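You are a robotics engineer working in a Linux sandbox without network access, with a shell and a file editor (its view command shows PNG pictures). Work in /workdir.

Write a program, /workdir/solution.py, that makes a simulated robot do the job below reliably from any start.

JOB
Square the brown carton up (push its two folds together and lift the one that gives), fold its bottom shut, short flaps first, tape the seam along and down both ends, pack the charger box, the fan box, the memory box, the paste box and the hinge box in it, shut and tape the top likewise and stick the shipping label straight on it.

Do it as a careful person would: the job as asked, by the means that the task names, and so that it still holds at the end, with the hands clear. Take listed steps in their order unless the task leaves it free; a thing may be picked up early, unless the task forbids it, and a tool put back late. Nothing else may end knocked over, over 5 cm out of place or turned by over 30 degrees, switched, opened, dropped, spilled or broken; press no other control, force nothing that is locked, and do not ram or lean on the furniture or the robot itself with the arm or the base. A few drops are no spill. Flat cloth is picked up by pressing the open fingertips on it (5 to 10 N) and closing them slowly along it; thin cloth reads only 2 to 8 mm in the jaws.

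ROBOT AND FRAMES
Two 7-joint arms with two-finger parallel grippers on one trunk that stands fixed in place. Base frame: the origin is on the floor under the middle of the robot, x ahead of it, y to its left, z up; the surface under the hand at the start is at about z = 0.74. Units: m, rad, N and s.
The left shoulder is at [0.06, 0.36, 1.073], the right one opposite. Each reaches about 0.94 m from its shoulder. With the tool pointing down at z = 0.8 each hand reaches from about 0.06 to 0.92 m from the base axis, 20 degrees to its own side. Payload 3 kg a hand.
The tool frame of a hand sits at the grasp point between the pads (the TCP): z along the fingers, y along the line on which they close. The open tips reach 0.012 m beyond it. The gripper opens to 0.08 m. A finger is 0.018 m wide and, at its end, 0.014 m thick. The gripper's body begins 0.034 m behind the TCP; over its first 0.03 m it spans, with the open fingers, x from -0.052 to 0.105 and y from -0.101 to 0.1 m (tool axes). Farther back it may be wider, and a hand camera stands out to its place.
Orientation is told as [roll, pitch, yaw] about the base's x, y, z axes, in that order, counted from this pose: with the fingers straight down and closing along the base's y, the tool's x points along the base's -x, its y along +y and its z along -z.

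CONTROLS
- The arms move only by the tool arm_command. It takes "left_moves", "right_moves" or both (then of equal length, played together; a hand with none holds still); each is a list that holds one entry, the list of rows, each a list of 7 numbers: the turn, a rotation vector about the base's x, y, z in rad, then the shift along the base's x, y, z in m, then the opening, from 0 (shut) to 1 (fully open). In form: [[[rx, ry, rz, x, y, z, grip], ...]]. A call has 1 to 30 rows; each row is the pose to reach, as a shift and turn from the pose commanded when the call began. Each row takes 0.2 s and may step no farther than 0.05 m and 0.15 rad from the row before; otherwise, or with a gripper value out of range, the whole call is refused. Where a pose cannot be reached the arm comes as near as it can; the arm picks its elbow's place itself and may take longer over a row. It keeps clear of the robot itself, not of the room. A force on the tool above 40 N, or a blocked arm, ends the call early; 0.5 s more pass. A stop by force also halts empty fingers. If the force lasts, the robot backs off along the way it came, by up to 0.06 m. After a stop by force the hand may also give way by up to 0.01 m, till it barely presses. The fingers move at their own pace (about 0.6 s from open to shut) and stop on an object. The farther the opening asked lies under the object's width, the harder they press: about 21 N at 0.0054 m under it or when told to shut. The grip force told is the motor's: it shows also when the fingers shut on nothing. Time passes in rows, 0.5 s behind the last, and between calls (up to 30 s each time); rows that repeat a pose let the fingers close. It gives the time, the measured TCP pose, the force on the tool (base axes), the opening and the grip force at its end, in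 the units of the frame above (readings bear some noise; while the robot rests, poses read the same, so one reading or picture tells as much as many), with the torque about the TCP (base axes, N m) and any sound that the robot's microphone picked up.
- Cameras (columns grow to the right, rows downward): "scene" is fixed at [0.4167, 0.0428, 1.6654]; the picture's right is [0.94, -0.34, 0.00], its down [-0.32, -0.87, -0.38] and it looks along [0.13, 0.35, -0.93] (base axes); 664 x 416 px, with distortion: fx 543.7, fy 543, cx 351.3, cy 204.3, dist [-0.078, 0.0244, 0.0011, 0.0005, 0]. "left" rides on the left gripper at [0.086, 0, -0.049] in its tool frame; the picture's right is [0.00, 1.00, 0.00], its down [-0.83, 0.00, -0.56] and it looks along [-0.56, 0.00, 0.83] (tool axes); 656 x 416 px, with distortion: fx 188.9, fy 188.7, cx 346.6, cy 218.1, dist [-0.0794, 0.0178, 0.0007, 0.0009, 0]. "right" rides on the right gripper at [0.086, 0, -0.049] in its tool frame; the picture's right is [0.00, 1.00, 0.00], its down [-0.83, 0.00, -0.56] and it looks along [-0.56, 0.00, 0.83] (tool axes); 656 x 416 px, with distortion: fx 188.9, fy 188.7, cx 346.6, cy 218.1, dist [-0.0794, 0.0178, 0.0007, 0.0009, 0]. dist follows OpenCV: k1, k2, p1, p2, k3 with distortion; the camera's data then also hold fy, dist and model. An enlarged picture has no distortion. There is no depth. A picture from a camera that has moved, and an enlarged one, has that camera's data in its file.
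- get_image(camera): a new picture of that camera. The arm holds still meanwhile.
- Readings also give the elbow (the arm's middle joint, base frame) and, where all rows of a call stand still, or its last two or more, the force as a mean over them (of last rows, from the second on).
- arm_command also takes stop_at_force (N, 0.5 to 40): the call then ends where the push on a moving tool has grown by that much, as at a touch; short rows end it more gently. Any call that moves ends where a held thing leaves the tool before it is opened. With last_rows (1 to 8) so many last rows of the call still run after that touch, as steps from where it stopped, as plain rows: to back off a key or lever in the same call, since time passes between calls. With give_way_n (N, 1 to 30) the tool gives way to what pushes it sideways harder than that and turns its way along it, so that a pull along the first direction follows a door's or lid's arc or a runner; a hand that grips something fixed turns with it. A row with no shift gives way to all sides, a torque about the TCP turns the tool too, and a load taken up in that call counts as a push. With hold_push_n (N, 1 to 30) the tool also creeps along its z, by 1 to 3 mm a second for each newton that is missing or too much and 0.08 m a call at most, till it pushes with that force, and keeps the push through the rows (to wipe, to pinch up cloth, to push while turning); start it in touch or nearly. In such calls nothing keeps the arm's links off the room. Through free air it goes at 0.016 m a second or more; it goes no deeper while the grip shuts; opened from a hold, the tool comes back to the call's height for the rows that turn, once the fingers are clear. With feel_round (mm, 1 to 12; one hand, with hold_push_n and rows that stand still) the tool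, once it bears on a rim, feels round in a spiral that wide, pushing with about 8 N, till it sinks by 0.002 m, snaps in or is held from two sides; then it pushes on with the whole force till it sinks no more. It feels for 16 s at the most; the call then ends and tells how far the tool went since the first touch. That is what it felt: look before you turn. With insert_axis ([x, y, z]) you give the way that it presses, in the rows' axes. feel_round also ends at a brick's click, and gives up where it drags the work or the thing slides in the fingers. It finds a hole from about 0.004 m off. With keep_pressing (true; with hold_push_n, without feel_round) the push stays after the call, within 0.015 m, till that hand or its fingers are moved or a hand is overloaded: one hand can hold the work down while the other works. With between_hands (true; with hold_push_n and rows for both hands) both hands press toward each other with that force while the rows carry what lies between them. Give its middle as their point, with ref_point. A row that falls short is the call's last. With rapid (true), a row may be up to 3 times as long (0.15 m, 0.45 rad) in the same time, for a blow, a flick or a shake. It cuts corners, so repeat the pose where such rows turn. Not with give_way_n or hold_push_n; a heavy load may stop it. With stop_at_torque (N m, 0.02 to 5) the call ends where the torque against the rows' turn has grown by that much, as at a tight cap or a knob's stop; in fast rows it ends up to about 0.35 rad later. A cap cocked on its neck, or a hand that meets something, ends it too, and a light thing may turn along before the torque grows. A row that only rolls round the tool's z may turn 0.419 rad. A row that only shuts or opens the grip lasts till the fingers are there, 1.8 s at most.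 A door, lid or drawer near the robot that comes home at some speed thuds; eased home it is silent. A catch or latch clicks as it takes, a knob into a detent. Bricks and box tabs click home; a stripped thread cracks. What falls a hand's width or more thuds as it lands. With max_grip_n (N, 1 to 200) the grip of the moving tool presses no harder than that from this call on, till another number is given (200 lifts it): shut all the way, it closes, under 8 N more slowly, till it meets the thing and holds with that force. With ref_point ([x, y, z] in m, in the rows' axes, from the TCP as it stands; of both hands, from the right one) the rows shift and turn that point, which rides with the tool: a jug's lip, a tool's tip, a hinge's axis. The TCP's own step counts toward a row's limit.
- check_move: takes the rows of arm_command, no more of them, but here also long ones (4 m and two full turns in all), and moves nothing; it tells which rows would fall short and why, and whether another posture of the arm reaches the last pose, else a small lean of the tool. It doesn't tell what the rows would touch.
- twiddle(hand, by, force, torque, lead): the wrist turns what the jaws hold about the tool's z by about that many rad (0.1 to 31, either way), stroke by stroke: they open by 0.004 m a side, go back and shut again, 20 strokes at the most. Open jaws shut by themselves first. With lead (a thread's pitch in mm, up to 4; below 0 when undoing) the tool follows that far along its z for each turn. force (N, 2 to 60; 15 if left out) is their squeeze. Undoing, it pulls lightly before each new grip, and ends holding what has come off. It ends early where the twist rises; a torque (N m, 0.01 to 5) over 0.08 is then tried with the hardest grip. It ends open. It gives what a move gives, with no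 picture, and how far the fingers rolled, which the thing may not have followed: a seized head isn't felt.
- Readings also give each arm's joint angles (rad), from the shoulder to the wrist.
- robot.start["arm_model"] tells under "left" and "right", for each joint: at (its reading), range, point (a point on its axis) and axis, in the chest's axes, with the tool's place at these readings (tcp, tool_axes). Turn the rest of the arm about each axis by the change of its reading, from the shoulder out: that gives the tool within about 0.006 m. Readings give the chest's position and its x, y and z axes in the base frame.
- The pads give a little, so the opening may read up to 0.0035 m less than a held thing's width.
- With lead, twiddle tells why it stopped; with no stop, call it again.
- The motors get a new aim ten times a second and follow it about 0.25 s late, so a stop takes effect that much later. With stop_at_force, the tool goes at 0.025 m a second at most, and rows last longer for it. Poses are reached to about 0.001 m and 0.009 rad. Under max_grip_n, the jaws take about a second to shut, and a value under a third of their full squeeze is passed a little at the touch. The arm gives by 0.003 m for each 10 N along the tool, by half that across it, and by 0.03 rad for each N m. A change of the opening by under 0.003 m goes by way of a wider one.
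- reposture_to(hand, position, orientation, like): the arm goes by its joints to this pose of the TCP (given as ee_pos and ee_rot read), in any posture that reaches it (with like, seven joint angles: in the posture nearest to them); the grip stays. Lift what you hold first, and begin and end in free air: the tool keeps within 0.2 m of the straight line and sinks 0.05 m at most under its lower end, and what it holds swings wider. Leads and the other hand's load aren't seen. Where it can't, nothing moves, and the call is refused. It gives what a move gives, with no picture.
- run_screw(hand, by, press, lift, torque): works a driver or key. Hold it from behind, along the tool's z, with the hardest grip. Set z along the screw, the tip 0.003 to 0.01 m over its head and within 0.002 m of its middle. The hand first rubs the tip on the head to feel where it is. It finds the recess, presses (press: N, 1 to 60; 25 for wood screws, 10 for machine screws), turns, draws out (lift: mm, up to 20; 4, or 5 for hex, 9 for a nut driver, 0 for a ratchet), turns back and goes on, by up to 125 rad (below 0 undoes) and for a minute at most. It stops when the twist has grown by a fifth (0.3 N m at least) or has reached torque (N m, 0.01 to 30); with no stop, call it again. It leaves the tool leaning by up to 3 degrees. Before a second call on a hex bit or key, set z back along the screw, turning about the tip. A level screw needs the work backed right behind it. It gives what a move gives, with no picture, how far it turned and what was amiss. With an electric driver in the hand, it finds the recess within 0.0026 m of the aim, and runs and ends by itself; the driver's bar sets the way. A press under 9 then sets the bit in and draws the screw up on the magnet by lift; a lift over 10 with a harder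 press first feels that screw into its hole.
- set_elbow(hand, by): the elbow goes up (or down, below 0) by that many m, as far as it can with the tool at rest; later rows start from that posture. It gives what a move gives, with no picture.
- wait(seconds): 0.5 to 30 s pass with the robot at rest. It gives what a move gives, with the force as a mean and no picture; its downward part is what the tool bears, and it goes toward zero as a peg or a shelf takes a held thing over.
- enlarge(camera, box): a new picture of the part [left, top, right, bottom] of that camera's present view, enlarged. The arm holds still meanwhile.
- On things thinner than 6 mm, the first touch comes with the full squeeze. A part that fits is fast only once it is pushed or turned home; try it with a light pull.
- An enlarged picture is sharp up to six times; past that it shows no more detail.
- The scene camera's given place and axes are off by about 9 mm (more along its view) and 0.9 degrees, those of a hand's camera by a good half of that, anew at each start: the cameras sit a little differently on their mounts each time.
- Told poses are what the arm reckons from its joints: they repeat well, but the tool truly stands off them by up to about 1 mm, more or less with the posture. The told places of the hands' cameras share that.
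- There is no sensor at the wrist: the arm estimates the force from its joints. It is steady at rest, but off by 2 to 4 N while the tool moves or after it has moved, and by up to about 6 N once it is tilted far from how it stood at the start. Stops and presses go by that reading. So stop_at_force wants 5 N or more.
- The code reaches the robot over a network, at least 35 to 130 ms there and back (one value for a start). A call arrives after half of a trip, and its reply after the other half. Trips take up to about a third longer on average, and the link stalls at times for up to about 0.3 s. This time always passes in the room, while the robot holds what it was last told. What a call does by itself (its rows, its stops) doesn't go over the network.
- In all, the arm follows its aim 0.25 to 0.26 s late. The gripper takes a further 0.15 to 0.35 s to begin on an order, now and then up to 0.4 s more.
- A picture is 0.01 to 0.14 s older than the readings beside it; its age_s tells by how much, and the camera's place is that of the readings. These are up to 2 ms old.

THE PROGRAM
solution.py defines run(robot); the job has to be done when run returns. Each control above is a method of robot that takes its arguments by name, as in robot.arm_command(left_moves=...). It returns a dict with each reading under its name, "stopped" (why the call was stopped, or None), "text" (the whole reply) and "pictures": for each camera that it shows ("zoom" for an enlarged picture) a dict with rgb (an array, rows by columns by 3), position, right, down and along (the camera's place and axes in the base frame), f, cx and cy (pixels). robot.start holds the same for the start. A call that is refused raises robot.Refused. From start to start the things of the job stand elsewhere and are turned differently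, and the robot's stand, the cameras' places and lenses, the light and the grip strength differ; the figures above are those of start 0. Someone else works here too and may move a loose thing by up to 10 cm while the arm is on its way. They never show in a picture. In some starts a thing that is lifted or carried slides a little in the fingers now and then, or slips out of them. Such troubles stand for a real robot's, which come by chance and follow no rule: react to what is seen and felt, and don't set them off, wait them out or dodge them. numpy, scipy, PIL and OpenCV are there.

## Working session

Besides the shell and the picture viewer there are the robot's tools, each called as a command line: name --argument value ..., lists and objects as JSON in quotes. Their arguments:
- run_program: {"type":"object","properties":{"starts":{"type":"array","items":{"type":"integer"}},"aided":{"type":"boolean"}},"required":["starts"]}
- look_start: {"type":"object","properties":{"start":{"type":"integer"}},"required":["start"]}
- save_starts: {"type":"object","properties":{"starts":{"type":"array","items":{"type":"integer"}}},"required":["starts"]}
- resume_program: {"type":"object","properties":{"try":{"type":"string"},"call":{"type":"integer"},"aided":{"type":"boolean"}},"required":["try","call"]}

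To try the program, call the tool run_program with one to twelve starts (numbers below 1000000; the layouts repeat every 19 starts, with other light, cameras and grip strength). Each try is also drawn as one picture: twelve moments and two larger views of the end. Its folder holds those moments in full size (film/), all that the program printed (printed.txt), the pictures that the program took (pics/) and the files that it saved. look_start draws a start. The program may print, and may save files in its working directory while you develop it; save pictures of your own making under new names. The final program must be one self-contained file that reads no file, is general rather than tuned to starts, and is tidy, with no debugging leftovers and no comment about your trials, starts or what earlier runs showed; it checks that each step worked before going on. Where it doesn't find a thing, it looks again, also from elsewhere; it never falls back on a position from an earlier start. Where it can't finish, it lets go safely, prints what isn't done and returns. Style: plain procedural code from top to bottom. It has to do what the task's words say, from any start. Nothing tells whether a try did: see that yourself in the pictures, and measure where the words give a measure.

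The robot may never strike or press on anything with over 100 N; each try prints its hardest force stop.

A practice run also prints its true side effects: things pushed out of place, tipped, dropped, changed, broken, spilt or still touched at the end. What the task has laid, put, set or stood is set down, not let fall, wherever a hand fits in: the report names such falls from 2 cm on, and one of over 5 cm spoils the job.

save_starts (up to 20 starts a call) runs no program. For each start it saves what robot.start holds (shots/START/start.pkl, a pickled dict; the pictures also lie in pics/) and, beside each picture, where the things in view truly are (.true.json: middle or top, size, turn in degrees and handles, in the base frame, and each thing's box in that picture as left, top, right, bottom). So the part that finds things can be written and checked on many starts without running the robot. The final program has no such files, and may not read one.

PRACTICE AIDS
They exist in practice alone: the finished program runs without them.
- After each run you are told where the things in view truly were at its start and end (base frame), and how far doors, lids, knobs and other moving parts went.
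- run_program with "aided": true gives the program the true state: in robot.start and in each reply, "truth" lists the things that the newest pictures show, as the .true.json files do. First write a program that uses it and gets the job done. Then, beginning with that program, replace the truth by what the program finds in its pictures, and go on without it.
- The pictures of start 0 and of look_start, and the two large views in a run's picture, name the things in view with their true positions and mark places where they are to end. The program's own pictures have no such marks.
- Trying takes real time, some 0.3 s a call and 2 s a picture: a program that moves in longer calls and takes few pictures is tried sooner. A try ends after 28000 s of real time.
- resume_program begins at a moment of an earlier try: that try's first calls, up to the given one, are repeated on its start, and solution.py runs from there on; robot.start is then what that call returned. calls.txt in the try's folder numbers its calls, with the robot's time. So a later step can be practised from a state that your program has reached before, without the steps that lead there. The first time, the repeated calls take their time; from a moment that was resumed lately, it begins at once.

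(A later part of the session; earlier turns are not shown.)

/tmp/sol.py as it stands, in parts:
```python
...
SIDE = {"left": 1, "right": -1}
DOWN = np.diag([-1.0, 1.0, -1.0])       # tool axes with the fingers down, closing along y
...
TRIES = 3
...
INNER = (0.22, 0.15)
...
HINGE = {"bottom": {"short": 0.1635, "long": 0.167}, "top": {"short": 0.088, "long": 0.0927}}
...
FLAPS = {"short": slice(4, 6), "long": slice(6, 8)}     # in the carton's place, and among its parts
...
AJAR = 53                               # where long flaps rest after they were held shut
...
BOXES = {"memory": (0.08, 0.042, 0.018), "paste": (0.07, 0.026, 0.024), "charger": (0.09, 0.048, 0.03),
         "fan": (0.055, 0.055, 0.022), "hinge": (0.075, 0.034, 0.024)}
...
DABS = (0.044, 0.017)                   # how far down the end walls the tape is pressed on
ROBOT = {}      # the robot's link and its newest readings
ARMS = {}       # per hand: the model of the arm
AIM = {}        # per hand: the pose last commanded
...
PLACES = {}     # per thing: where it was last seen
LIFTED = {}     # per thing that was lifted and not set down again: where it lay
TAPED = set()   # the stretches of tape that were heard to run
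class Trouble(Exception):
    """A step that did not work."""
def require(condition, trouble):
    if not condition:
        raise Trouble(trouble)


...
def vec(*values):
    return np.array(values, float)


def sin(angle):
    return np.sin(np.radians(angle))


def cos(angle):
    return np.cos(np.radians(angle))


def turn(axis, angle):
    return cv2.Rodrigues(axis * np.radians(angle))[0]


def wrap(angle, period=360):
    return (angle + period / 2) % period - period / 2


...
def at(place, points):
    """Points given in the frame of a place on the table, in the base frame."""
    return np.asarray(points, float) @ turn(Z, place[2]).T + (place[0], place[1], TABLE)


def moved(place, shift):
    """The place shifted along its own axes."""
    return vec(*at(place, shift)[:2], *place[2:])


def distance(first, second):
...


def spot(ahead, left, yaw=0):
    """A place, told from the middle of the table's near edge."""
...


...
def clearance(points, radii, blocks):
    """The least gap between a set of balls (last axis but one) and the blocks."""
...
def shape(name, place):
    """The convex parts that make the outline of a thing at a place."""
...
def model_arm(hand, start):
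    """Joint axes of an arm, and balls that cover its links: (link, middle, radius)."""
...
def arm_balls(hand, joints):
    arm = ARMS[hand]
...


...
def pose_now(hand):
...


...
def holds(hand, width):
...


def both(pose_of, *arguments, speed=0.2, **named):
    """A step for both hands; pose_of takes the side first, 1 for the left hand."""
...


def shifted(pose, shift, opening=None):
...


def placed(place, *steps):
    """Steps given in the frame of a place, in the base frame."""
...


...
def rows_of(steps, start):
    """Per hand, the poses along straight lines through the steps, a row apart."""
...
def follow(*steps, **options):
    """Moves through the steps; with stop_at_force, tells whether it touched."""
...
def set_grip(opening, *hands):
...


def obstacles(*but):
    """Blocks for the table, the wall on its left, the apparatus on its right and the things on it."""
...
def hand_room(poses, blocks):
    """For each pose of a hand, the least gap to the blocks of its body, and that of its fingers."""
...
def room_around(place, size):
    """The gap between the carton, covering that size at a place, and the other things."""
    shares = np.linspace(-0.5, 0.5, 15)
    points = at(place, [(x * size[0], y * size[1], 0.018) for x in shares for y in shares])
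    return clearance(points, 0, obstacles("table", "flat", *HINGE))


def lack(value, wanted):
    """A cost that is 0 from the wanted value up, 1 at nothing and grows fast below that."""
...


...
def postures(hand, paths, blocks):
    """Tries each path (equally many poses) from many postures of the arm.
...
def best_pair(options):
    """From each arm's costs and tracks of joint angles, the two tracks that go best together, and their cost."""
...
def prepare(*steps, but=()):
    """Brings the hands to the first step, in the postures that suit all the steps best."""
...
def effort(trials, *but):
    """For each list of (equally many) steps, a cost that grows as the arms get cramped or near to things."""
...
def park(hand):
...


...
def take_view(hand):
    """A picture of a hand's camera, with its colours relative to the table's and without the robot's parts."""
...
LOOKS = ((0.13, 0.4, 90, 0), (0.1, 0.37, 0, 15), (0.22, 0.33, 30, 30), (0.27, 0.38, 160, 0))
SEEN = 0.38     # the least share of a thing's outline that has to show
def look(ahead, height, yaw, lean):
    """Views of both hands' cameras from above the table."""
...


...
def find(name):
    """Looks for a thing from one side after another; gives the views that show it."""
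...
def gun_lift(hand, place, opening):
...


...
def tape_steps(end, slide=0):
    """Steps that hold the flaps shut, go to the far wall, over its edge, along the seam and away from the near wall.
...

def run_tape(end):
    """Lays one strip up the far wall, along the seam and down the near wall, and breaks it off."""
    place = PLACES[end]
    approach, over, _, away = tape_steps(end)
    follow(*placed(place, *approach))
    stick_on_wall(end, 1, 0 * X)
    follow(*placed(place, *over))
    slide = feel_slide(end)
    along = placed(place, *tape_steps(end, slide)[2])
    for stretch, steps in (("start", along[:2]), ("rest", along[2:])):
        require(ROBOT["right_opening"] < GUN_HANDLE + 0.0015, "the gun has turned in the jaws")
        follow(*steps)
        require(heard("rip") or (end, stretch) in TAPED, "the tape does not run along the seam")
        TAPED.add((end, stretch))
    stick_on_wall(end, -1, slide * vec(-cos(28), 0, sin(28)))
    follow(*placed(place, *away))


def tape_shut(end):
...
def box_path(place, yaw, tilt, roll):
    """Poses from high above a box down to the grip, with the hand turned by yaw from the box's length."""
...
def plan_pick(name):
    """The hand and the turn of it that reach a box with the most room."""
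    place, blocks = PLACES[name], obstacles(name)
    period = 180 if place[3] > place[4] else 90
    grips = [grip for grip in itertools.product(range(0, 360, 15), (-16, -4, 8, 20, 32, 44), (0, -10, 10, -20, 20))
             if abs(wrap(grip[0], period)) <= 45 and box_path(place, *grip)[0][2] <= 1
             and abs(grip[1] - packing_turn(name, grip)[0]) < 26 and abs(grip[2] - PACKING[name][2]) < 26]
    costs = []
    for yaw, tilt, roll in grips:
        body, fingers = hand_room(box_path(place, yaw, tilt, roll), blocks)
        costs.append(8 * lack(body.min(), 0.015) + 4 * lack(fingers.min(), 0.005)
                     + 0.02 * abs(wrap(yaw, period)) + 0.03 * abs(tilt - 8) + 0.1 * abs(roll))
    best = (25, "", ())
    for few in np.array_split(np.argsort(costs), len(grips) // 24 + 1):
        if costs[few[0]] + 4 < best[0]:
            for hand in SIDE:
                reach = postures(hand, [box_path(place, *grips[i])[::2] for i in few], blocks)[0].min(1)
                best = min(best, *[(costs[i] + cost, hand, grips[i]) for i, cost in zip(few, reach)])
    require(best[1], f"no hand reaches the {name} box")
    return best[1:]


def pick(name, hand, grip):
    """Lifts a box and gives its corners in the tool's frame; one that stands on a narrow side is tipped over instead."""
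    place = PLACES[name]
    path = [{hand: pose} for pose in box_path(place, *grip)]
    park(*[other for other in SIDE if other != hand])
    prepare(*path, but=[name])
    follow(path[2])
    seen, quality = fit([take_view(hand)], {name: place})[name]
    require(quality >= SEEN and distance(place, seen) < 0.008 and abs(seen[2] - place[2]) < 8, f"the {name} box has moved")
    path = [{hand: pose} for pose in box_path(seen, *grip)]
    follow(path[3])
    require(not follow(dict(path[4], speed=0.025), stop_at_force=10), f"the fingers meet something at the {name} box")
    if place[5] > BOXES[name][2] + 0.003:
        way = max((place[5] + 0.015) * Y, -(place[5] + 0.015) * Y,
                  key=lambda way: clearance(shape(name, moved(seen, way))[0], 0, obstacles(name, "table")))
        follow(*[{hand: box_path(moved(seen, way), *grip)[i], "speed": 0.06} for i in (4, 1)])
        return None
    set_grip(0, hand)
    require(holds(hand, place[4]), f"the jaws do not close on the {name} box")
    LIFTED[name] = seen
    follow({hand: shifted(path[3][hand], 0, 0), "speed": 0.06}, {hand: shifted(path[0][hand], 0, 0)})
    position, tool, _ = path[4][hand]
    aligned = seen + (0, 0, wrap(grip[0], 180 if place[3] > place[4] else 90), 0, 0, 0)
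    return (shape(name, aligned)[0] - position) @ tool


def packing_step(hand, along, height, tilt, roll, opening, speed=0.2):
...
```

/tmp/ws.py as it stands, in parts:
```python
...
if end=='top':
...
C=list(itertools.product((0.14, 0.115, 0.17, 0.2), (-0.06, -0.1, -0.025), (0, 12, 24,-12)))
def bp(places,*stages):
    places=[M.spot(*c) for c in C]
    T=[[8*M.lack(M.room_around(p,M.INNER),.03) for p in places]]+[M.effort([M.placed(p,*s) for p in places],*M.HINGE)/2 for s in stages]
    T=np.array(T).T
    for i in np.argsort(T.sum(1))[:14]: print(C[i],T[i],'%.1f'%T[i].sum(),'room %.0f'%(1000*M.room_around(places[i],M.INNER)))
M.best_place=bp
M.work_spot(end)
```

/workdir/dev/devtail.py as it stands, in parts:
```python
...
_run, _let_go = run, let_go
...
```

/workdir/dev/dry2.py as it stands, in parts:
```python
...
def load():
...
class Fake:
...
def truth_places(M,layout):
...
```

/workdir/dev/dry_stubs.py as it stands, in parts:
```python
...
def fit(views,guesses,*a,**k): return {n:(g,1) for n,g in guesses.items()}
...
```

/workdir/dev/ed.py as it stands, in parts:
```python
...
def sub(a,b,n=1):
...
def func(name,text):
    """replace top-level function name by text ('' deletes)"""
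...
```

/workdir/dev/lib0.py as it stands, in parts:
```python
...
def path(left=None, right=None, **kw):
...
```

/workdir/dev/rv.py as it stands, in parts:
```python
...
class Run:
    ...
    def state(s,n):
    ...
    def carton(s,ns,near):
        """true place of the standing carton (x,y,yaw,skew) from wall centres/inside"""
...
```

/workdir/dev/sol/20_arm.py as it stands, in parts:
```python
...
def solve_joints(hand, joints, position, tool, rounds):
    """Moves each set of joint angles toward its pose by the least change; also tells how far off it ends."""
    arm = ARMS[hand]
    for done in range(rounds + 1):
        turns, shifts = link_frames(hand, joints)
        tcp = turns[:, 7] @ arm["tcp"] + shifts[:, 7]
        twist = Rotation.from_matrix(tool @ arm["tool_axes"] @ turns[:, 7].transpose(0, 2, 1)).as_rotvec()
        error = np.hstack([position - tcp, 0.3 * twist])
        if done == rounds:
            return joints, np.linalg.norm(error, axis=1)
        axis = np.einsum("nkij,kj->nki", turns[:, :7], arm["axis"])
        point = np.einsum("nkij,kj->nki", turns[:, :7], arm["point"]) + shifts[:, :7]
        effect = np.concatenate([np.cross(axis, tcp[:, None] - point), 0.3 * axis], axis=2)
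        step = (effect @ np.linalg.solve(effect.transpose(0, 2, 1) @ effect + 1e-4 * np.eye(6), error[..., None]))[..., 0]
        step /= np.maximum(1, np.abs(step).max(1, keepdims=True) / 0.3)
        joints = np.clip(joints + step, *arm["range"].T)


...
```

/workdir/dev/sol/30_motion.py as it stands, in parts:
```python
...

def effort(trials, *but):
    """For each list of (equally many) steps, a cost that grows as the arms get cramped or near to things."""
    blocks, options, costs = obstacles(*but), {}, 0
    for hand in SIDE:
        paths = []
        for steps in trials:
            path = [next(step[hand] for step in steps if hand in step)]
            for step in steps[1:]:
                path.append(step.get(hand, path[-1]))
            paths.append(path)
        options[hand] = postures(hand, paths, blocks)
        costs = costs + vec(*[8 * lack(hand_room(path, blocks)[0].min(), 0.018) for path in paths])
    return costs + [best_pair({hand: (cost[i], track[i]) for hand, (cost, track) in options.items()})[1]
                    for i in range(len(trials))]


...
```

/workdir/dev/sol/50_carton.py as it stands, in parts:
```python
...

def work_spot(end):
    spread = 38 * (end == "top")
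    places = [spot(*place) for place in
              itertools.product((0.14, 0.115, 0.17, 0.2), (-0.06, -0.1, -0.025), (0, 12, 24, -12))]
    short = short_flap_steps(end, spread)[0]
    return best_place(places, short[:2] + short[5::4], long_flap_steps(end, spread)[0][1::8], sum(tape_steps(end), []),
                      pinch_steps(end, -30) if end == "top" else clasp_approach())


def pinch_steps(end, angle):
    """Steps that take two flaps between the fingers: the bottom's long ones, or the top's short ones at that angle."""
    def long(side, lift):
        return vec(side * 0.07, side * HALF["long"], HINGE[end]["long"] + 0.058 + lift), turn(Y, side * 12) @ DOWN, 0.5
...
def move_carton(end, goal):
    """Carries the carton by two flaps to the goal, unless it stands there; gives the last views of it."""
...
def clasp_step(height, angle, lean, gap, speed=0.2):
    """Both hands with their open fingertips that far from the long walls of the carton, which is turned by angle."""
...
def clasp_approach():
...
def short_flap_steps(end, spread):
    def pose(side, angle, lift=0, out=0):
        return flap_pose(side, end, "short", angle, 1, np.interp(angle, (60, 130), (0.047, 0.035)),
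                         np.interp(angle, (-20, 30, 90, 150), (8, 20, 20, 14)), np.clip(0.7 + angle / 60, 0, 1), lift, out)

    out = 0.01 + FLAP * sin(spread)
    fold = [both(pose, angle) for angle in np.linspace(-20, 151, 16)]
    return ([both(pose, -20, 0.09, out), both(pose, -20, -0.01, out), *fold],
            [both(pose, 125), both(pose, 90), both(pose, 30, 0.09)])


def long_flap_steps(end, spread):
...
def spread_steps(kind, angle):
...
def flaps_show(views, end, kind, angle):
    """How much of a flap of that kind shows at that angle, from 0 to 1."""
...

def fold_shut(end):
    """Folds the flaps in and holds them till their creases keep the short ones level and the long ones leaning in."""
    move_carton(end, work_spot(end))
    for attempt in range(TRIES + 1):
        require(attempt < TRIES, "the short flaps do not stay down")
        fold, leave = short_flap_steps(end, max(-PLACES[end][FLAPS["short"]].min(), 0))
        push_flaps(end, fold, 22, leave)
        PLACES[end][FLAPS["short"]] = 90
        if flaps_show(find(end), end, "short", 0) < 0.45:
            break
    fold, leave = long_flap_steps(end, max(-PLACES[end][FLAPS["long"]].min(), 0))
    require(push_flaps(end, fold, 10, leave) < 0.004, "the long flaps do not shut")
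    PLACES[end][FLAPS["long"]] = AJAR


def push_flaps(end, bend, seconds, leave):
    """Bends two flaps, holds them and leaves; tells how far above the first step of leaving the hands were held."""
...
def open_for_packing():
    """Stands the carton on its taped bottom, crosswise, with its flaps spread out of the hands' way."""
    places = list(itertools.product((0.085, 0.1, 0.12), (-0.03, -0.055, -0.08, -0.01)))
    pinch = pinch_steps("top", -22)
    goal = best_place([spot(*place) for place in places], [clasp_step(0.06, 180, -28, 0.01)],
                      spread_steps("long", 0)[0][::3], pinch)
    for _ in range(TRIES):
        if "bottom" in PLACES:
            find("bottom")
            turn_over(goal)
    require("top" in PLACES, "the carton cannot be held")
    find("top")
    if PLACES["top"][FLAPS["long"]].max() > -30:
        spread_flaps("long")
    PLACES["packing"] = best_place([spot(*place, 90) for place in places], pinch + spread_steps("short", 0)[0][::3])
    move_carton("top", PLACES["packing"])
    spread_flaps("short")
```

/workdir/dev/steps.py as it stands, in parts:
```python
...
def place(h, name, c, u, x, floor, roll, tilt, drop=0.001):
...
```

```bash
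cd /workdir && python3 - <<'E'
import sys; sys.path.insert(0,'dev')
from ed import *
sub('''[both(pose, 125), both(pose, 90), both(pose, 30, 0.09)])''','''[both(pose, 125), both(pose, 90), both(pose, 80, 0.1)])''')
func('best_place','''
def best_place(places, stages):
    """The place where the carton has room and the arms can best do its stages of steps; the first is preferred."""
    costs = np.array([20 * lack(room_around(place, INNER), 0.03) + 15 * distance(place, places[0])
                      + 0.03 * abs(place[2] - places[0][2]) for place in places])
    for trials in zip(*map(stages, places)):
        costs += effort(trials, *HINGE) / 2
    return places[costs.argmin()]
''')
func('work_spot','''
def work_spot(end):
    """Where to fold and tape an end of the carton."""
    def stages(place):
        return [placed(place, *short[:2], *short[5::3]), placed(place, *long[1::8]), placed(place, *carry),
                gun_lift("right", PLACES["gun"], 0)[-1:] + placed(place, *tape)]

    short, long = (steps(end, 38 * (end == "top"))[0] for steps in (short_flap_steps, long_flap_steps))
    tape, carry = sum(tape_steps(end), []), pinch_steps(end, -30) if end == "top" else clasp_approach()
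    places = itertools.product((0.14, 0.115, 0.17, 0.2), (-0.06, -0.1, -0.025), (0, 12, 24, -12))
    return best_place([spot(*place) for place in places], stages)
''')
sub('''    pinch = pinch_steps("top", -22)
    goal = best_place([spot(*place) for place in places], [clasp_step(0.06, 180, -28, 0.01)],
                      spread_steps("long", 0)[0][::3], pinch)
''','''    pinch, (long, short) = pinch_steps("top", -22), (spread_steps(kind, 0)[0][::3] for kind in ("long", "short"))
    goal = best_place([spot(*place) for place in places], lambda place: [
        placed(place, clasp_step(0.06, 180, -28, 0.01)), placed(place, *long), placed(place, *pinch)])
''')
sub('''[spot(*place, 90) for place in places], pinch + spread_steps("short", 0)[0][::3])''','''[spot(*place, 90) for place in places], lambda place: [placed(place, *pinch, *short)])''')
sub('''        step = (effect @ np.linalg.solve(effect.transpose(0, 2, 1) @ effect + 1e-4 * np.eye(6), error[..., None]))[..., 0]
''','''        effect *= ((joints > arm["range"][:, 0]) & (joints < arm["range"][:, 1]) | (done % 2 == 0))[..., None]
        step = (effect @ np.linalg.solve(effect.transpose(0, 2, 1) @ effect + 1e-4 * np.eye(6), error[..., None]))[..., 0]
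''')
s=open('/tmp/ws.py').read().replace("def bp(places,*stages):","def bp(places,stages):").replace("[M.effort([M.placed(p,*s) for p in places],*M.HINGE)/2 for s in stages]","[M.effort(t,*M.HINGE)/2 for t in zip(*map(stages,places))]")
open('/tmp/ws.py','w').write(s)
E
python3 /tmp/ws.py 5 bottom | head -12 > /tmp/o1 & python3 /tmp/ws.py 17 bottom | head -6; wait; cat /tmp/o1
```

```text
(0.115, -0.1, 0) [ 0.    0.61  0.26  0.73 56.5 ] 58.1 room 61
(0.115, -0.1, 12) [ 0.    0.43  0.27  1.37 58.27] 60.3 room 80
(0.115, -0.06, 0) [ 0.    0.87  0.27  0.41 82.89] 84.4 room 99
(0.115, -0.025, -12) [ 0.   11.06  0.29  0.43 90.85] 102.6 room 89
(0.115, -0.06, 12) [  0.     0.41   0.28   3.26 104.65] 108.6 room 91
(0.115, -0.025, 0) [  0.     1.53   0.28   0.42 114.13] 116.4 room 99
(0.14, -0.1, -12) [ 0.    0.69  0.16  0.28 23.97] 25.1 room 39
(0.17, -0.1, -12) [ 0.    1.16  0.17  0.49 24.83] 26.6 room 34
(0.17, -0.06, -12) [ 3.44  2.52  0.18  0.31 27.92] 34.4 room 10
(0.2, -0.1, -12) [ 0.    1.88  0.19  3.24 37.15] 42.5 room 35
(0.2, -0.06, -12) [ 5.1   3.53  0.2   6.22 27.51] 42.6 room 6
(0.115, -0.1, -12) [ 0.    0.46  0.16  0.27 46.57] 47.5 room 43
(0.17, -0.1, 12) [ 0.51  0.23  0.22 29.62 23.81] 54.4 room 22
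(0.14, -0.06, -12) [ 0.37  1.78  0.17  0.29 52.41] 55.0 room 24
(0.17, -0.06, 12) [ 2.11  0.23  0.36 23.78 34.39] 60.9 room 15
(0.17, -0.025, 12) [ 4.52  0.24  0.43  3.85 53.96] 63.0 room 7
(0.2, -0.025, -12) [ 8.    4.84  0.22  1.2  49.07] 63.3 room 0
(0.115, -0.1, 0) [ 0.    0.22  0.45  0.91 66.4 ] 68.0 room 61
```

```bash
cd /workdir && python3 - <<'E'
import sys; sys.path.insert(0,'dev')
from ed import *
func('effort','''
def effort(trials, *but):
    """For each list of steps of both hands, a cost that grows as the arms get cramped or near to things."""
    blocks, options, costs = obstacles(*but), {}, 0
    rows = [rows_of([dict(step, speed=9) for step in steps], steps[0]) for steps in trials]
    count = max(len(row["left"]) for row in rows)
    for hand in SIDE:
        paths = [row[hand] + row[hand][-1:] * (count - len(row[hand])) for row in rows]
        options[hand] = postures(hand, paths, blocks)
        costs = costs + vec(*[8 * lack(hand_room(path, blocks)[0].min(), 0.018) for path in paths])
    return costs + [best_pair({hand: (cost[i], track[i]) for hand, (cost, track) in options.items()})[1]
                    for i in range(len(trials))]
''')
sub('''        return [placed(place, *short[:2], *short[5::3]), placed(place, *long[1::8]), placed(place, *carry),
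                gun_lift("right", PLACES["gun"], 0)[-1:] + placed(place, *tape)]
''','''        taping = placed(place, *tape)
        return [placed(place, *short[:2], *short[5::3]), placed(place, *long[1::8]), placed(place, *carry),
                [{**taping[0], **gun_lift("right", PLACES["gun"], 0)[-1]}, *taping]]
''')
E
time python3 /tmp/ws.py 5 bottom | head -12 > /tmp/o1 & python3 /tmp/ws.py 17 bottom | head -6; wait; cat /tmp/o1
```

```text
(0.115, -0.1, 0) [0.   0.61 0.26 0.73 0.6 ] 2.2 room 61
(0.115, -0.06, 0) [0.   0.87 0.27 0.41 1.6 ] 3.1 room 99
(0.115, -0.1, 12) [0.   0.43 0.27 1.37 1.12] 3.2 room 80
(0.115, -0.025, 0) [0.   1.53 0.28 0.42 2.82] 5.0 room 99
(0.14, -0.025, 0) [0.   3.14 0.31 0.45 1.4 ] 5.3 room 74
(0.115, -0.06, 12) [0.   0.41 0.28 3.26 2.61] 6.6 room 91
(0.14, -0.1, -12) [0.   0.69 0.16 0.28 6.47] 7.6 room 39
(0.115, -0.1, -12) [0.   0.46 0.16 0.27 7.25] 8.1 room 43
(0.2, -0.025, 24) [8.   0.24 0.52 3.93 0.96] 13.6 room 0
(0.17, -0.06, -12) [3.44 2.52 0.18 0.31 8.58] 15.0 room 10
(0.17, -0.1, -12) [ 0.    1.16  0.17  0.49 15.25] 17.1 room 34
(0.2, -0.025, 12) [8.   0.27 0.23 5.9  3.41] 17.8 room 0
(0.17, -0.025, 24) [ 5.62  0.21  1.37 14.38  2.28] 23.8 room 5
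(0.14, -0.06, -12) [ 0.37  1.78  0.17  0.29 28.2 ] 30.8 room 24
(0.2, -0.06, 24) [ 8.    0.23  0.43 20.64  3.55] 32.8 room 0
(0.17, -0.1, 12) [ 0.51  0.23  0.22 29.72  4.6 ] 35.3 room 22
(0.17, -0.025, -12) [ 8.    3.73  0.2   0.73 24.85] 37.5 room 0
(0.2, -0.025, -12) [ 8.    4.84  0.22  1.2  24.65] 38.9 room 0
real	0m16.777s
user	0m15.446s
sys	0m1.247s
```

```bash
cd /workdir && HIDE=look,~,put_in python3 dev/dry2.py 5,17,12,16 | grep -vE "(take|lay)_gun:: r.hand/gun -[78]$" | cut -c1-170
```

```text
== 5: 294 calls, 713 s sim, cpu 59
  stand_up:: l.hand/feeder -3 l.q4 0
  run_tape:bot: l.q4 23 r.q5 0 r.q2 0
  stick_on_wall:bot: l.q4 23 r.q5 0 r.q2 0
  stick_on_wall<run_tapebottom SHORT: right 8
  run_tape<tape_shutbottom SHORT: right 4
  lay_gun:: r.hand/gun -8 r.q7 0
  push_flaps:top: l.q4 68
  pick:mem: l.hand/top 4
  run_tape:top: r.q5 54
  stick_on_wall:top: r.q5 57
  (0.110,-0.060,-12)-1+1 (0.140,-0.100,-12) (0.120,-0.055,0) (0.120,-0.030,90) m:l150,32,0
  p:l225,-4,0 c:l195,8,0 f:l180,8,0 h:l180,8,0 (0.200,-0.060,12) ('right', 50, 40, 1)
== 17: 294 calls, 708 s sim, cpu 60
  (0.050,-0.040,0)+1+1 (0.115,-0.100,0) (0.085,-0.055,0) (0.085,-0.030,90) m:l180,-4,0
  p:l165,8,0 c:l210,20,0 f:l0,8,0 h:r210,20,-10 (0.115,-0.060,12) ('left', 40, 40, 1)
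== 12: 294 calls, 712 s sim, cpu 60
  stand_up:: l.q4 50
  push_flaps:bot: arms 23
  take_gun:: r.hand/gun -7 r.q7 0
  run_tape:bot: l.q4 0 r.q5 0 r.q2 0
  stick_on_wall:bot: l.q4 0 r.q2 0
  stick_on_wall<run_tapebottom SHORT: right 12
  run_tape<tape_shutbottom SHORT: right 7
  (0.080,-0.080,-12)-1+1 (0.115,-0.060,-12) (0.100,-0.055,0) (0.120,-0.030,90) m:l210,44,0
  p:l180,8,0 c:l345,8,0 f:l90,8,0 h:r0,-4,0 (0.170,-0.060,12) ('right', 40, 40, 1)
== 16: 294 calls, 710 s sim, cpu 60
  stand_up:: l.q4 53
  turn_over:: l.q4 55
  take_label:: l.q4 67
  (0.080,-0.040,-12)-1+1 (0.140,-0.025,24) (0.100,-0.030,0) (0.120,-0.030,90) m:l165,20,0
  p:l180,-4,0 c:l180,8,0 f:l75,8,0 h:r180,8,0 (0.170,-0.060,12) ('left', 40, 40, 1)
```

```bash
cd /workdir && python3 - <<'E'
import sys; sys.path.insert(0,'dev')
from ed import *
sub('''        effect *= ((joints > arm["range"][:, 0]) & (joints < arm["range"][:, 1]) | (done % 2 == 0))[..., None]
''','')
s=open('/tmp/ws.py').read().split("C=list")[0]+'''
for c in [(.17,-.06,0),(.17,-.06,12),(.14,-.06,0),(.17,-.08,0),(.17,-.08,6),(.17,-.1,0),(.17,-.1,12),(.185,-.1,0),(.2,-.12,0)]:
    p=M.spot(*c); st=M.placed(p,*M.clasp_approach()); o=''
    for h in M.SIDE:
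        path=[s[h] for s in st]; cost,tr=M.postures(h,[path],M.obstacles()); i=cost[0].argmin()
        o+=' %s %.1f %s room %.0f'%(h[0],cost[0,i],tr[0,i,-1],1000*M.hand_room(path,M.obstacles())[0].min())
    print(c,'%.0f'%(1000*M.room_around(p,M.INNER)),o)
'''
open('/tmp/ws2.py','w').write(s)
E
python3 /tmp/ws2.py 5 bottom > /tmp/o1 &  python3 /tmp/ws.py 5 bottom | head -8; wait; cat /tmp/o1
```

```text
(0.2, -0.025, 24) [8.   0.24 0.52 3.93 0.96] 13.6 room 0
(0.2, -0.025, 12) [8.   0.27 0.23 5.9  3.22] 17.6 room 0
(0.17, -0.025, 24) [ 5.62  0.21  1.37 15.53  2.28] 25.0 room 5
(0.2, -0.06, 24) [ 8.    0.23  0.43 20.64  3.55] 32.8 room 0
(0.17, -0.1, 12) [ 0.51  0.23  0.22 29.72  4.56] 35.2 room 22
(0.2, -0.06, 12) [ 8.    0.26  0.21 29.44  1.89] 39.8 room 0
(0.2, -0.1, 12) [ 4.78  0.26  0.2  29.44  5.19] 39.9 room 7
(0.17, -0.06, 24) [ 1.06  0.2   1.08 38.25  4.09] 44.7 room 19
(0.17, -0.06, 0) 2  l 0.3 [ 0.04  0.27 -0.15  2.62  1.39  1.3  -2.89] room 27 r 0.3 [ 0.64  0.38 -0.05  2.43  2.03  1.07 -2.81] room -13
(0.17, -0.06, 12) 15  l 0.7 [ 0.16  0.19 -0.25  2.78  1.63  1.25 -2.95] room 27 r 0.4 [ 0.52  0.45 -0.    2.29  1.72  1.13 -2.72] room -25
(0.14, -0.06, 0) 32  l 0.2 [-0.14  0.23  0.02  2.7   1.37  1.25 -2.92] room 27 r 0.3 [ 0.7   0.34 -0.07  2.5   2.08  1.07 -2.85] room 17
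(0.17, -0.08, 0) 8  l 0.3 [ 0.1   0.27 -0.16  2.62  1.45  1.28 -2.88] room 27 r 0.3 [ 0.61  0.36 -0.07  2.46  1.99  1.09 -2.82] room -9
(0.17, -0.08, 6) 12  l 0.2 [ 0.06  0.23 -0.11  2.7   1.56  1.24 -2.92] room 27 r 0.4 [ 0.55  0.4  -0.04  2.39  1.83  1.12 -2.77] room -29
(0.17, -0.1, 0) 28  l 0.3 [ 0.17  0.27 -0.16  2.63  1.51  1.27 -2.88] room 27 r 0.3 [ 0.55  0.34 -0.05  2.49  1.95  1.1  -2.83] room -6
(0.17, -0.1, 12) 22  l 0.6 [ 0.31  0.19 -0.26  2.78  1.77  1.23 -2.95] room 27 r 0.4 [ 0.47  0.42 -0.03  2.34  1.66  1.17 -2.74] room -31
(0.185, -0.1, 0) 28  l 0.3 [ 0.13  0.29 -0.12  2.58  1.5   1.27 -2.86] room 27 r 0.3 [ 0.55  0.36 -0.07  2.45  1.93  1.11 -2.81] room -20
(0.2, -0.12, 0) 33  l 0.3 [ 0.15  0.32 -0.09  2.54  1.54  1.25 -2.84] room 27 r 0.3 [ 0.48  0.37 -0.06  2.44  1.86  1.13 -2.8 ] room -31
```

```bash
cd /workdir && python3 - <<'E'
s=open('/tmp/ws.py').read().split("C=list")[0]+'''
for c in eval(sys.argv[3]):
    def bp(places,stages):
        for k,st in enumerate(stages(M.spot(*c))):
            rows=M.rows_of([dict(s,speed=9) for s in st],st[0]); print(c,k,'%.1f'%M.effort([st],*M.HINGE)[0])
            for h in M.SIDE:
                path=rows[h]; cost,tr=M.postures(h,[path],M.obstacles()); i=cost[0].argmin(); q=tr[0,i]; rg=M.ARMS[h]['range']; m=np.minimum(q-rg[:,0],rg[:,1]-q)
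                if cost[0,i]>1.5:
                    print('   ',h,'%.1f'%cost[0,i])
                    for j in np.flatnonzero(m.min(1)<.06)[::2][:7]: print('       ',j,len(q),path[j][0],q[j])
    M.best_place=bp; M.work_spot(end)
'''
open('/tmp/ws3.py','w').write(s)
E
python3 /tmp/ws3.py 5 bottom "[(.14,-.06,0)]"
```

```text
(0.14, -0.06, 0) 0 0.5
(0.14, -0.06, 0) 1 0.5
(0.14, -0.06, 0) 2 0.6
(0.14, -0.06, 0) 3 350.4
    left 92.7
        4 57 [0.3  0.13 0.98] [ 1.02 -0.68 -0.23  2.99 -0.66  0.68 -1.83]
        6 57 [0.3  0.13 0.92] [ 0.9  -0.43 -0.19  3.01 -0.85  0.41 -1.65]
        8 57 [0.3  0.13 0.92] [ 0.9  -0.43 -0.19  3.01 -0.85  0.41 -1.65]
        10 57 [0.3  0.13 0.92] [ 0.9  -0.43 -0.19  3.01 -0.85  0.41 -1.65]
        12 57 [0.3  0.13 0.92] [ 0.9  -0.43 -0.19  3.01 -0.85  0.41 -1.65]
        14 57 [0.3  0.13 0.92] [ 0.9  -0.43 -0.19  3.01 -0.85  0.41 -1.65]
        16 57 [0.3  0.13 0.92] [ 0.9  -0.43 -0.19  3.01 -0.85  0.41 -1.65]
    right 257.6
        45 57 [0.18 0.13 1.06] [ 0.15 -0.89  1.31  2.68  2.86  0.67  0.13]
        47 57 [0.15 0.13 1.05] [ 0.17 -1.08  1.42  2.69  2.86  0.65  0.22]
        49 57 [0.15 0.13 1.05] [ 0.16 -1.17  1.46  2.7   2.86  0.66  0.33]
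        51 57 [0.15 0.13 1.05] [ 0.15 -1.24  1.48  2.7   2.86  0.68  0.42]
        53 57 [0.12 0.13 1.01] [ 0.24 -1.58  1.71  2.68  2.86  0.58  0.61]
```

```bash
cd /workdir && sed -e 's/^C=list.*/C=list(itertools.product(*eval(sys.argv[3])))/' /tmp/ws.py > /tmp/ws4.py; python3 /tmp/ws4.py 5 bottom "((.115,.13,.145,.16),(-.115,-.1,-.085,-.07,-.055,-.04),(6,12,18,24))" | head -8 > /tmp/o1 & python3 /tmp/ws4.py 5 bottom "((.13,.145,.16,.175,.19),(-.025,-.01,.005,.02),(6,12,18,24))" | head -8; wait; cat /tmp/o1
```

```text
(0.16, -0.025, 18) [1.73 0.21 1.11 4.2  2.88] 10.1 room 16
(0.16, -0.01, 18) [2.83 0.22 1.16 1.87 4.47] 10.6 room 12
(0.19, -0.01, 24) [8.   0.23 0.76 1.74 1.55] 12.3 room 0
(0.175, -0.01, 18) [8.   0.23 0.71 1.41 2.69] 13.0 room 0
(0.19, -0.01, 18) [8.   0.25 0.44 2.55 1.94] 13.2 room 0
(0.19, 0.005, 24) [8.   0.24 0.79 2.02 2.23] 13.3 room 0
(0.175, -0.025, 18) [6.31 0.23 0.67 4.24 2.1 ] 13.5 room 3
(0.145, -0.025, 18) [0.   0.2  1.77 7.17 4.74] 13.9 room 31
(0.16, -0.04, 18) [ 0.77  0.21  1.03 10.1   2.59] 14.7 room 21
(0.16, -0.055, 18) [ 0.16  0.21  0.93 17.38  2.81] 21.5 room 26
(0.145, -0.04, 18) [ 0.    0.2   1.66 23.28  3.37] 28.5 room 35
(0.16, -0.07, 18) [ 0.    0.21  0.82 31.38  3.54] 36.0 room 30
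(0.16, -0.085, 18) [ 0.    0.21  0.7  31.31  8.78] 41.0 room 35
(0.145, -0.055, 18) [ 0.    0.2   1.51 36.67  3.38] 41.8 room 40
(0.16, -0.1, 12) [ 0.    0.22  0.35 30.   25.51] 56.1 room 32
(0.145, -0.07, 18) [ 0.    0.2   1.34 52.89  4.12] 58.6 room 44
```

```bash
cd /workdir && python3 - <<'E'
import sys; sys.path.insert(0,'dev')
from ed import *
sub('''(0.14, 0.115, 0.17, 0.2), (-0.06, -0.1, -0.025), (0, 12, 24, -12))''','''(0.14, 0.115, 0.16, 0.18, 0.2), (-0.06, -0.1, -0.025), (0, 12, 18, 24))''')
sub('''y * size[1], 0.018)''','''y * size[1], 0.014)''')
E
cat > dev/x_moved.py <<'E'
"""how well can moved boxes be picked? x_moved.py layouts n"""
import sys; sys.path.insert(0,'/workdir/dev')
import dry2, numpy as np, itertools, time
from multiprocessing import Pool
def setup(L):
    M=dry2.load(); R=dry2.Fake(M,L,False)
    M.ROBOT.update(R.start,link=R,sounds='')
    for h in M.SIDE: M.model_arm(h,R.start); M.AIM[h]=(*M.pose_now(h),1.)
    M.PLACES.update(dry2.truth_places(M,L)); del M.PLACES['flat']; M.take_view=lambda *a:None
    M.look(*M.LOOKS[0]); M.PLACES['top']=M.vec(*M.spot(.12 if L in(5,12,16) else .085,-.03,90),0,-48,-48,-43,-43)
    return M,R
def cases(M,L,n):
    P=dict(M.PLACES); rng=np.random.default_rng(L); names=list(M.PACKING)
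    for k in range(n):
        i=k%5; name=names[i]; M.PLACES.clear(); M.PLACES.update({a:b for a,b in P.items() if a not in names[:i]})
        for _ in range(200):
            a=rng.uniform(0,360); p=P[name]+(*(rng.uniform(.05,.1)*M.vec(M.cos(a),M.sin(a))),rng.uniform(-15,15),0,0,0)
            g=np.linspace(-.5,.5,5); pts=M.at(p,[(x*p[3],y*p[4],z) for x in g for y in g for z in (.01,.06,.1,.15) ])
            hi=M.obstacles(name,'table','leaflet')
            if M.clearance(pts,0,hi)>.01 and M.clearance(pts[::4],0,M.obstacles(name,'table'))>.01 and abs(p[1]-M.PLACES['table'][1])<.37: break
        M.PLACES[name]=p; yield name
def one(L):
    M,R=setup(L); out=[]
    for name in cases(M,L,int(sys.argv[2])):
        p=M.PLACES[name]; o='%d %s (%.3f,%.3f,%d)'%(L,name,*(p[:2]-M.spot(0,0)[:2]),M.wrap(p[2],180))
        try:
            hand,grip=M.plan_pick(name); path=M.box_path(p,*grip); bl=M.obstacles(name); b,f=M.hand_room(path,bl); c,tr=M.postures(hand,[path],bl); a=M.ARMS[hand]; own=(a['link']>0)&(a['link']<7)
            arm=M.clearance(M.arm_balls(hand,tr[0,c[0].argmin()])[:,own],a['radius'][own],bl).min()
            bad=min(b.min(),arm)<.002 or f.min()<0
            out.append((bad,o+' %s%s body %.0f fing %.0f arm %.0f c %.1f'%(hand[0],grip,b.min()*1000,f.min()*1000,arm*1000,c.min())))
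        except M.Trouble: out.append((True,o+' NONE'))
    return out
if __name__=='__main__':
    with Pool(2) as P: r=sum(P.map(one,[int(x) for x in sys.argv[1].split(',')],1),[])
    print('\n'.join(o for b,o in r if b)); print(sum(b for b,o in r),'of',len(r))
E
time python3 dev/x_moved.py 0,2,5,7,9,12,13,17 10
```

```text
0 memory (0.277,-0.040,-85) l(30, 32, 0) body -2 fing 6 arm 23 c 0.8
5 charger (0.288,0.257,-84) l(30, -4, 20) body 12 fing -4 arm 58 c 0.7
7 paste (0.506,-0.034,-81) NONE
3 of 80
real	0m33.955s
user	1m6.519s
sys	0m0.318s
```

```bash
cd /workdir && cat > /tmp/t1.py <<'E'
import sys; sys.path.insert(0,'/workdir/dev')
from rv import *
r=Run('047_start5'); M=r.M; print([ (n,v['where'][:30]) for n,v in r.V.items() if 190<n<204])
r.state(197); name='memory'; p=M.PLACES[name]; path=M.box_path(p,180,44,0); bl=M.obstacles(name)
print(M.hand_room(path,bl), p, path[-1][0])
fine=[M.shifted(path[-1],h*M.Z) for h in np.arange(0,.22,.02)]; print(M.hand_room(fine,bl)[0])
print(r.V[200]['file'],r.V[201]['file'],r.V[202]['file'])
os.system('python3 dev/mont.py v/a.png 2 .8 %s %s'%(r.V[200]['file'],r.V[202]['file']))
E
python3 /tmp/t1.py
```

```text
[(191, 'take_view:2<look:4<find:4'), (197, 'take_view:2<pick:7<pack:11'), (200, 'let_go:1'), (201, 'let_go:1'), (202, 'let_go:1')]
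(array([0.111, 0.015, 0.003, 0.02 , 0.009]), array([ 0.087,  0.029,  0.045,  0.008, -0.002])) [  0.584   0.247 116.269   0.08    0.042   0.018] [0.584 0.247 0.76 ]
[ 0.009  0.02   0.012  0.003 -0.006 -0.001  0.015  0.033  0.052  0.071  0.091]
/workdir/runs/047_start5/pics/231_scene.png /workdir/runs/047_start5/pics/232_left.png /workdir/runs/047_start5/pics/233_right.png
```

View /workdir/v/a.png

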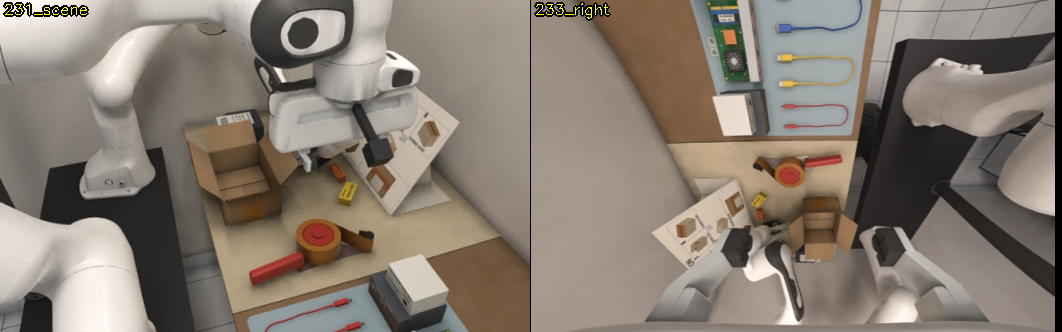

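```bash
cd /workdir && python3 - <<'E'
import sys; sys.path.insert(0,'dev')
from ed import *
func('box_path','''
def box_path(place, grip, *heights):
    """Poses at heights over the grip on a box, with the hand turned from the box's length by yaw, tilt and roll."""
    yaw, tilt, roll = grip
    askew = abs(wrap(yaw, 180 if place[3] > place[4] else 90))
    opening = (place[4] / cos(askew) + 0.018 * sin(askew) + 0.012) / 0.08
    tool = turn(Z, place[2] + yaw) @ turn(X, roll) @ turn(Y, tilt) @ DOWN
    return [(at(place, (0, 0, place[5] + 0.002 + height)), tool, opening) for height in heights]
''')
sub('''box_path(place, *grip)[0][2] <= 1''','''box_path(place, grip, 0)[0][2] <= 1''')
sub('''hand_room(box_path(place, yaw, tilt, roll), blocks)''','''hand_room(box_path(place, (yaw, tilt, roll), *np.arange(0, 0.23, 0.02)), blocks)''')
sub('''4 * lack(fingers.min(), 0.005)''','''6 * lack(fingers.min(), 0.005)''')
sub('''box_path(place, *grips[i])[::2]''','''box_path(place, grips[i], 0.22, 0.14, 0.07, 0)''')
sub('''    best = (25, "", ())''','''    best = (40, "", ())''')
func('pick','''
def pick(name, hand, grip):
    """Lifts a box and gives its corners in the tool's frame; one that stands on a narrow side is tipped over instead."""
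    def over(place, *heights, speed=0.2):
        return [{hand: pose, "speed": speed} for pose in box_path(place, grip, *heights)]

    place = PLACES[name]
    park(*[other for other in SIDE if other != hand])
    prepare(*over(place, 0.22, 0), but=[name])
    follow(*over(place, 0.06))
    seen, quality = fit([take_view(hand)], {name: place})[name]
    require(quality >= SEEN and distance(place, seen) < 0.008 and abs(seen[2] - place[2]) < 8, f"the {name} box has moved")
    follow(*over(seen, 0.02))
    require(not follow(*over(seen, 0, speed=0.025), stop_at_force=10), f"the fingers meet something at the {name} box")
    if place[5] > BOXES[name][2] + 0.003:
        aside = max((moved(seen, side * (place[5] + 0.015) * Y) for side in (1, -1)),
                    key=lambda goal: clearance(shape(name, goal)[0], 0, obstacles(name, "table")))
        follow(*over(aside, 0, 0.12, speed=0.06))
        return None
    set_grip(0, hand)
    require(holds(hand, place[4]), f"the jaws do not close on the {name} box")
    LIFTED[name], (position, tool, _) = seen, AIM[hand]
    follow({hand: shifted(AIM[hand], 0.02 * Z), "speed": 0.06}, {hand: shifted(AIM[hand], 0.22 * Z)})
    aligned = seen + (0, 0, wrap(grip[0], 180 if place[3] > place[4] else 90), 0, 0, 0)
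    return (shape(name, aligned)[0] - position) @ tool
''')
func('fold_shut','''
def fold_short_flaps(end):
    """Folds the short flaps far in and holds them till their creases keep them level."""
    move_carton(end, work_spot(end))
    for _ in range(TRIES):
        fold, leave = short_flap_steps(end, max(-PLACES[end][FLAPS["short"]].min(), 0))
        push_flaps(end, fold, 22, leave)
        PLACES[end][FLAPS["short"]] = 90
        if flaps_show(find(end), end, "short", 0) < 0.45:
            return
    PLACES[end][FLAPS["short"]] = 0
    raise Trouble("the short flaps do not stay down")


def fold_shut(end):
    """Folds the short flaps, then the long ones, which stay leaning in till they are taped."""
    if PLACES[end][FLAPS["short"]].min() < AJAR:
        fold_short_flaps(end)
    else:
        find(end)
    fold, leave = long_flap_steps(end, max(-PLACES[end][FLAPS["long"]].min(), 0))
    require(push_flaps(end, fold, 10, leave) < 0.004, "the long flaps do not shut")
    PLACES[end][FLAPS["long"]] = AJAR
''')
sub('''    try:
        run_tape(end)
''','''    try:
        if (end, -1, DABS[0]) not in TAPED:
            run_tape(end)
''')
open('dev/x_flip.py','w').write('''

def _patch():
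    ROBOT.update(_D['now'])
    for h in SIDE: AIM[h] = (*pose_now(h), ROBOT[h + '_opening'] / .08)
    LIFTED['gun'] = vec(.6029, -.1105, 10.3, 0); _D['n'] = 90
    _let_go()
''')
E
sed -n 86,96p runs/037_start11/calls.txt; grep -A22 "^JOB 3" runs/037_start11/log.txt | grep -E "^#(8[6-9]|9)" | cut -c1-150
cat > dev/x_dryflip.py <<'E'
import sys; sys.path.insert(0,'/workdir/dev')
import dry2, numpy as np
L=int(sys.argv[1]); M=dry2.load(); R=dry2.Fake(M,L,True)
M.ROBOT.update(R.start,link=R,sounds='')
for h in M.SIDE: M.model_arm(h,R.start); M.AIM[h]=(*M.pose_now(h),1.)
M.PLACES.update(dry2.truth_places(M,L)); del M.PLACES['flat']
M.PLACES['bottom']=M.vec(*M.spot(.115,-.025,12),0,90,90,53,53)
M.take_view=lambda *a:None; M.locate=lambda *a,**k:True; M.shows=lambda *a,**k:0
exec(open('/workdir/dev/dry_stubs.py').read(),M.__dict__)
M.LIFTED['gun']=M.PLACES['gun']; M.PLACES['gun']=M.PLACES['gun']+eval(sys.argv[2])
try: M.tape_shut('bottom')
except M.Trouble as t: print('TROUBLE',t)
print('\n'.join('  %s: %s'%(k,' '.join('%s %.0f'%(n,v*1000) for n,v in W.items())) for k,W in R.W.items() if W and 'look' not in k))
if len(sys.argv)>3: print('\n'.join(o for o in R.out if 'look' not in o))
E
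python3 dev/x_dryflip.py 11 "(-.18,.054,56,180)" v
```

```text
86 226.9 s get_image
87 228.8 s arm_command
88 230.8 s arm_command
89 232.3 s arm_command
90 237.0 s arm_command
91 237.1 s get_image
92 237.2 s get_image
93 237.3 s get_image
94 238.1 s arm_command
95 240.4 s arm_command
96 242.2 s arm_command
#87 t229 mv take_gun:5 |r e(-0,-0,0) F(1,1,2) o48.0
#88 t231 mv take_gun:6 |r e(0,-0,-0) F(-0,2,3) o48.0
#89 t232 mv take_gun:7 |r e(0,-0,-0) F(0,2,3) o21.8
#90 t237 mv take_gun:10 |r e(-0,0,-1) F(1,0,2) o0.0 STOPPED stopped in row 15 (right hand): the held thing left the tool; the commanded pose is now th
#94 t238 mv let_go:7 |l e(0,0,0) F(-0,1,0) o79.9 STOPPED stopped in row 1 (right hand): the held thing left the tool; the commanded pose is now the me
  take_gun::1128: l.hand/gun -0 r.hand/gun -7
  take_gun::1129: l.hand/gun -0
  turn_gun_over::1157: arms 22
  turn_gun_over::1158: arms 22
  turn_gun_over::1160: arms 22
  lay_gun::1140: r.hand/gun -8
   park right q [ 0.11 -0.63 -0.    2.36 -0.    1.41 -1.46]
   turn_gun_over left q [ 1.01  0.27  0.09  1.79 -0.33  1.34 -0.77]
   turn_gun_over left q [ 0.46 -0.33  0.04  2.29  1.36  1.   -1.79]
   turn_gun_over right q [ 0.13 -0.46 -0.01  2.4   1.3   1.34  1.25]
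   park left q [-0.05 -0.15 -0.    1.31  0.    1.98 -1.62]
   turn_gun_over right q [ 0.42 -0.06  0.01  2.36 -0.16  0.53  0.38]
   tape_shut right q [ 0.5  -0.06 -0.07  2.36 -0.17  0.53  0.39]
   tape_shut left q [ 0.33 -0.31  0.    2.46  0.03  1.04 -2.61]
```

```bash
cd /workdir; python3 dev/build.py resume=037_start11:3 last=3 extra=dev/x_flip.py peek=turn_gun_over,take_gun,lay_gun size=.9 | tail -1
```

```text
1680 lines
```

resume_program --try "037_start11" --call 90 --aided true

```text
start 11: the program ran to its end; ended at 330 s after 52 calls; force stops 0; side effects: none; picture: runs/048_start11/film.png
truly, at the start (base frame, m): charger box middle [0.74, 0.43, 0.755], turned -105.0 degrees; brown carton inside top [0.481, 0.251, 0.818], turned -94.0 degrees; fan box middle [0.718, 0.297, 0.751], turned -64.0 degrees; memory box middle [0.769, 0.175, 0.749], turned -79.0 degrees; paste box middle [0.736, 0.087, 0.752], turned 26.0 degrees; hinge box middle [0.716, 0.016, 0.752], turned -9.0 degrees; shipping label middle [0.587, 0.506, 0.815], turned -104.0 degrees; brown carton right wall middle [0.507, 0.063, 0.744], turned to 2.0 degrees (shut 90.0, open 0.0); brown carton back wall middle [0.51, 0.098, 0.751], turned to 178.0 degrees (shut 90.0, open 0.0); brown carton right bottom flap middle [0.428, 0.069, 0.744], turned to -0.0 degrees (shut 90.0, open 0.0); brown carton back bottom flap middle [0.426, 0.104, 0.751], turned to 0.0 degrees (shut 90.0, open 0.0); brown carton left bottom flap middle [0.443, 0.289, 0.748], turned to 0.0 degrees (shut 90.0, open 0.0); brown carton right top flap middle [0.587, 0.058, 0.744], turned to -0.0 degrees (shut 90.0, open 0.0); brown carton back top flap middle [0.593, 0.092, 0.751], turned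 to 0.0 degrees (shut 90.0, open 0.0); red tape gun middle [0.602, -0.111, 0.769], turned 10.0 degrees; brown carton front bottom flap middle [0.437, 0.254, 0.742], turned to 0.0 degrees (shut 90.0, open 0.0)
truly, at the end (base frame, m): brown carton middle [0.5, 0.236, 0.861], turned -167.0 degrees; charger box middle [0.74, 0.43, 0.755], turned -105.0 degrees; brown carton inside top [0.518, 0.161, 0.901], turned -167.0 degrees; fan box middle [0.718, 0.297, 0.751], turned -64.0 degrees; memory box middle [0.769, 0.175, 0.749], turned -79.0 degrees; paste box middle [0.736, 0.087, 0.752], turned 26.0 degrees; hinge box middle [0.716, 0.016, 0.752], turned -9.0 degrees; shipping label middle [0.587, 0.506, 0.815], turned -104.0 degrees; brown carton front bottom flap middle [0.509, 0.199, 0.907], turned to 90.3 degrees (shut 90.0, open 0.0); brown carton back bottom flap middle [0.526, 0.123, 0.907], turned to 90.3 degrees (shut 90.0, open 0.0); brown carton left bottom flap middle [0.589, 0.178, 0.903], turned to 90.0 degrees (shut 90.0, open 0.0); brown carton back wall middle [0.535, 0.086, 0.861], turned to 90.4 degrees (shut 90.0, open 0.0); brown carton right bottom flap middle [0.446, 0.144, 0.903], turned to 90.0 degrees (shut 90.0, open 0.0); brown carton left wall middle [0.626, 0.187, 0.861], turned to 89.6 degrees (shut 90.0, open 0.0); brown carton right wall middle [0.409, 0.135, 0.861], turned to 89.6 degrees (shut 90.0, open 0.0); brown carton front top flap middle [0.5, 0.235, 0.778], turned to 1.0 degrees (shut 90.0, open 0.0)
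truly, parts that move: brown carton right wall turns from 90 (shut) to 0 (open) degrees: 2 at the start, 2 to 89.9 on the way, 89.6 at the end; brown carton back wall turns from 90 (shut) to 0 (open) degrees: 178 at the start, 90.1 to 178 on the way, 90.4 at the end; brown carton right bottom flap turns from 90 (shut) to 0 (open) degrees: -0 at the start, -0 to 90 on the way, 90 at the end; brown carton back bottom flap turns from 90 (shut) to 0 (open) degrees: 0 at the start, 0 to 90.3 on the way, 90.3 at the end; brown carton left bottom flap turns from 90 (shut) to 0 (open) degrees: 0 at the start, 0 to 90 on the way, 90 at the end; brown carton right top flap turns from 90 (shut) to 0 (open) degrees: -0 at the start, -0.3 to -0 on the way, -0.3 at the end; brown carton back top flap turns from 90 (shut) to 0 (open) degrees: 0 at the start, 0 to 1 on the way, 0.8 at the end; brown carton front bottom flap turns from 90 (shut) to 0 (open) degrees: 0 at the start, 0 to 90.3 on the way, 90.3 at the end
```

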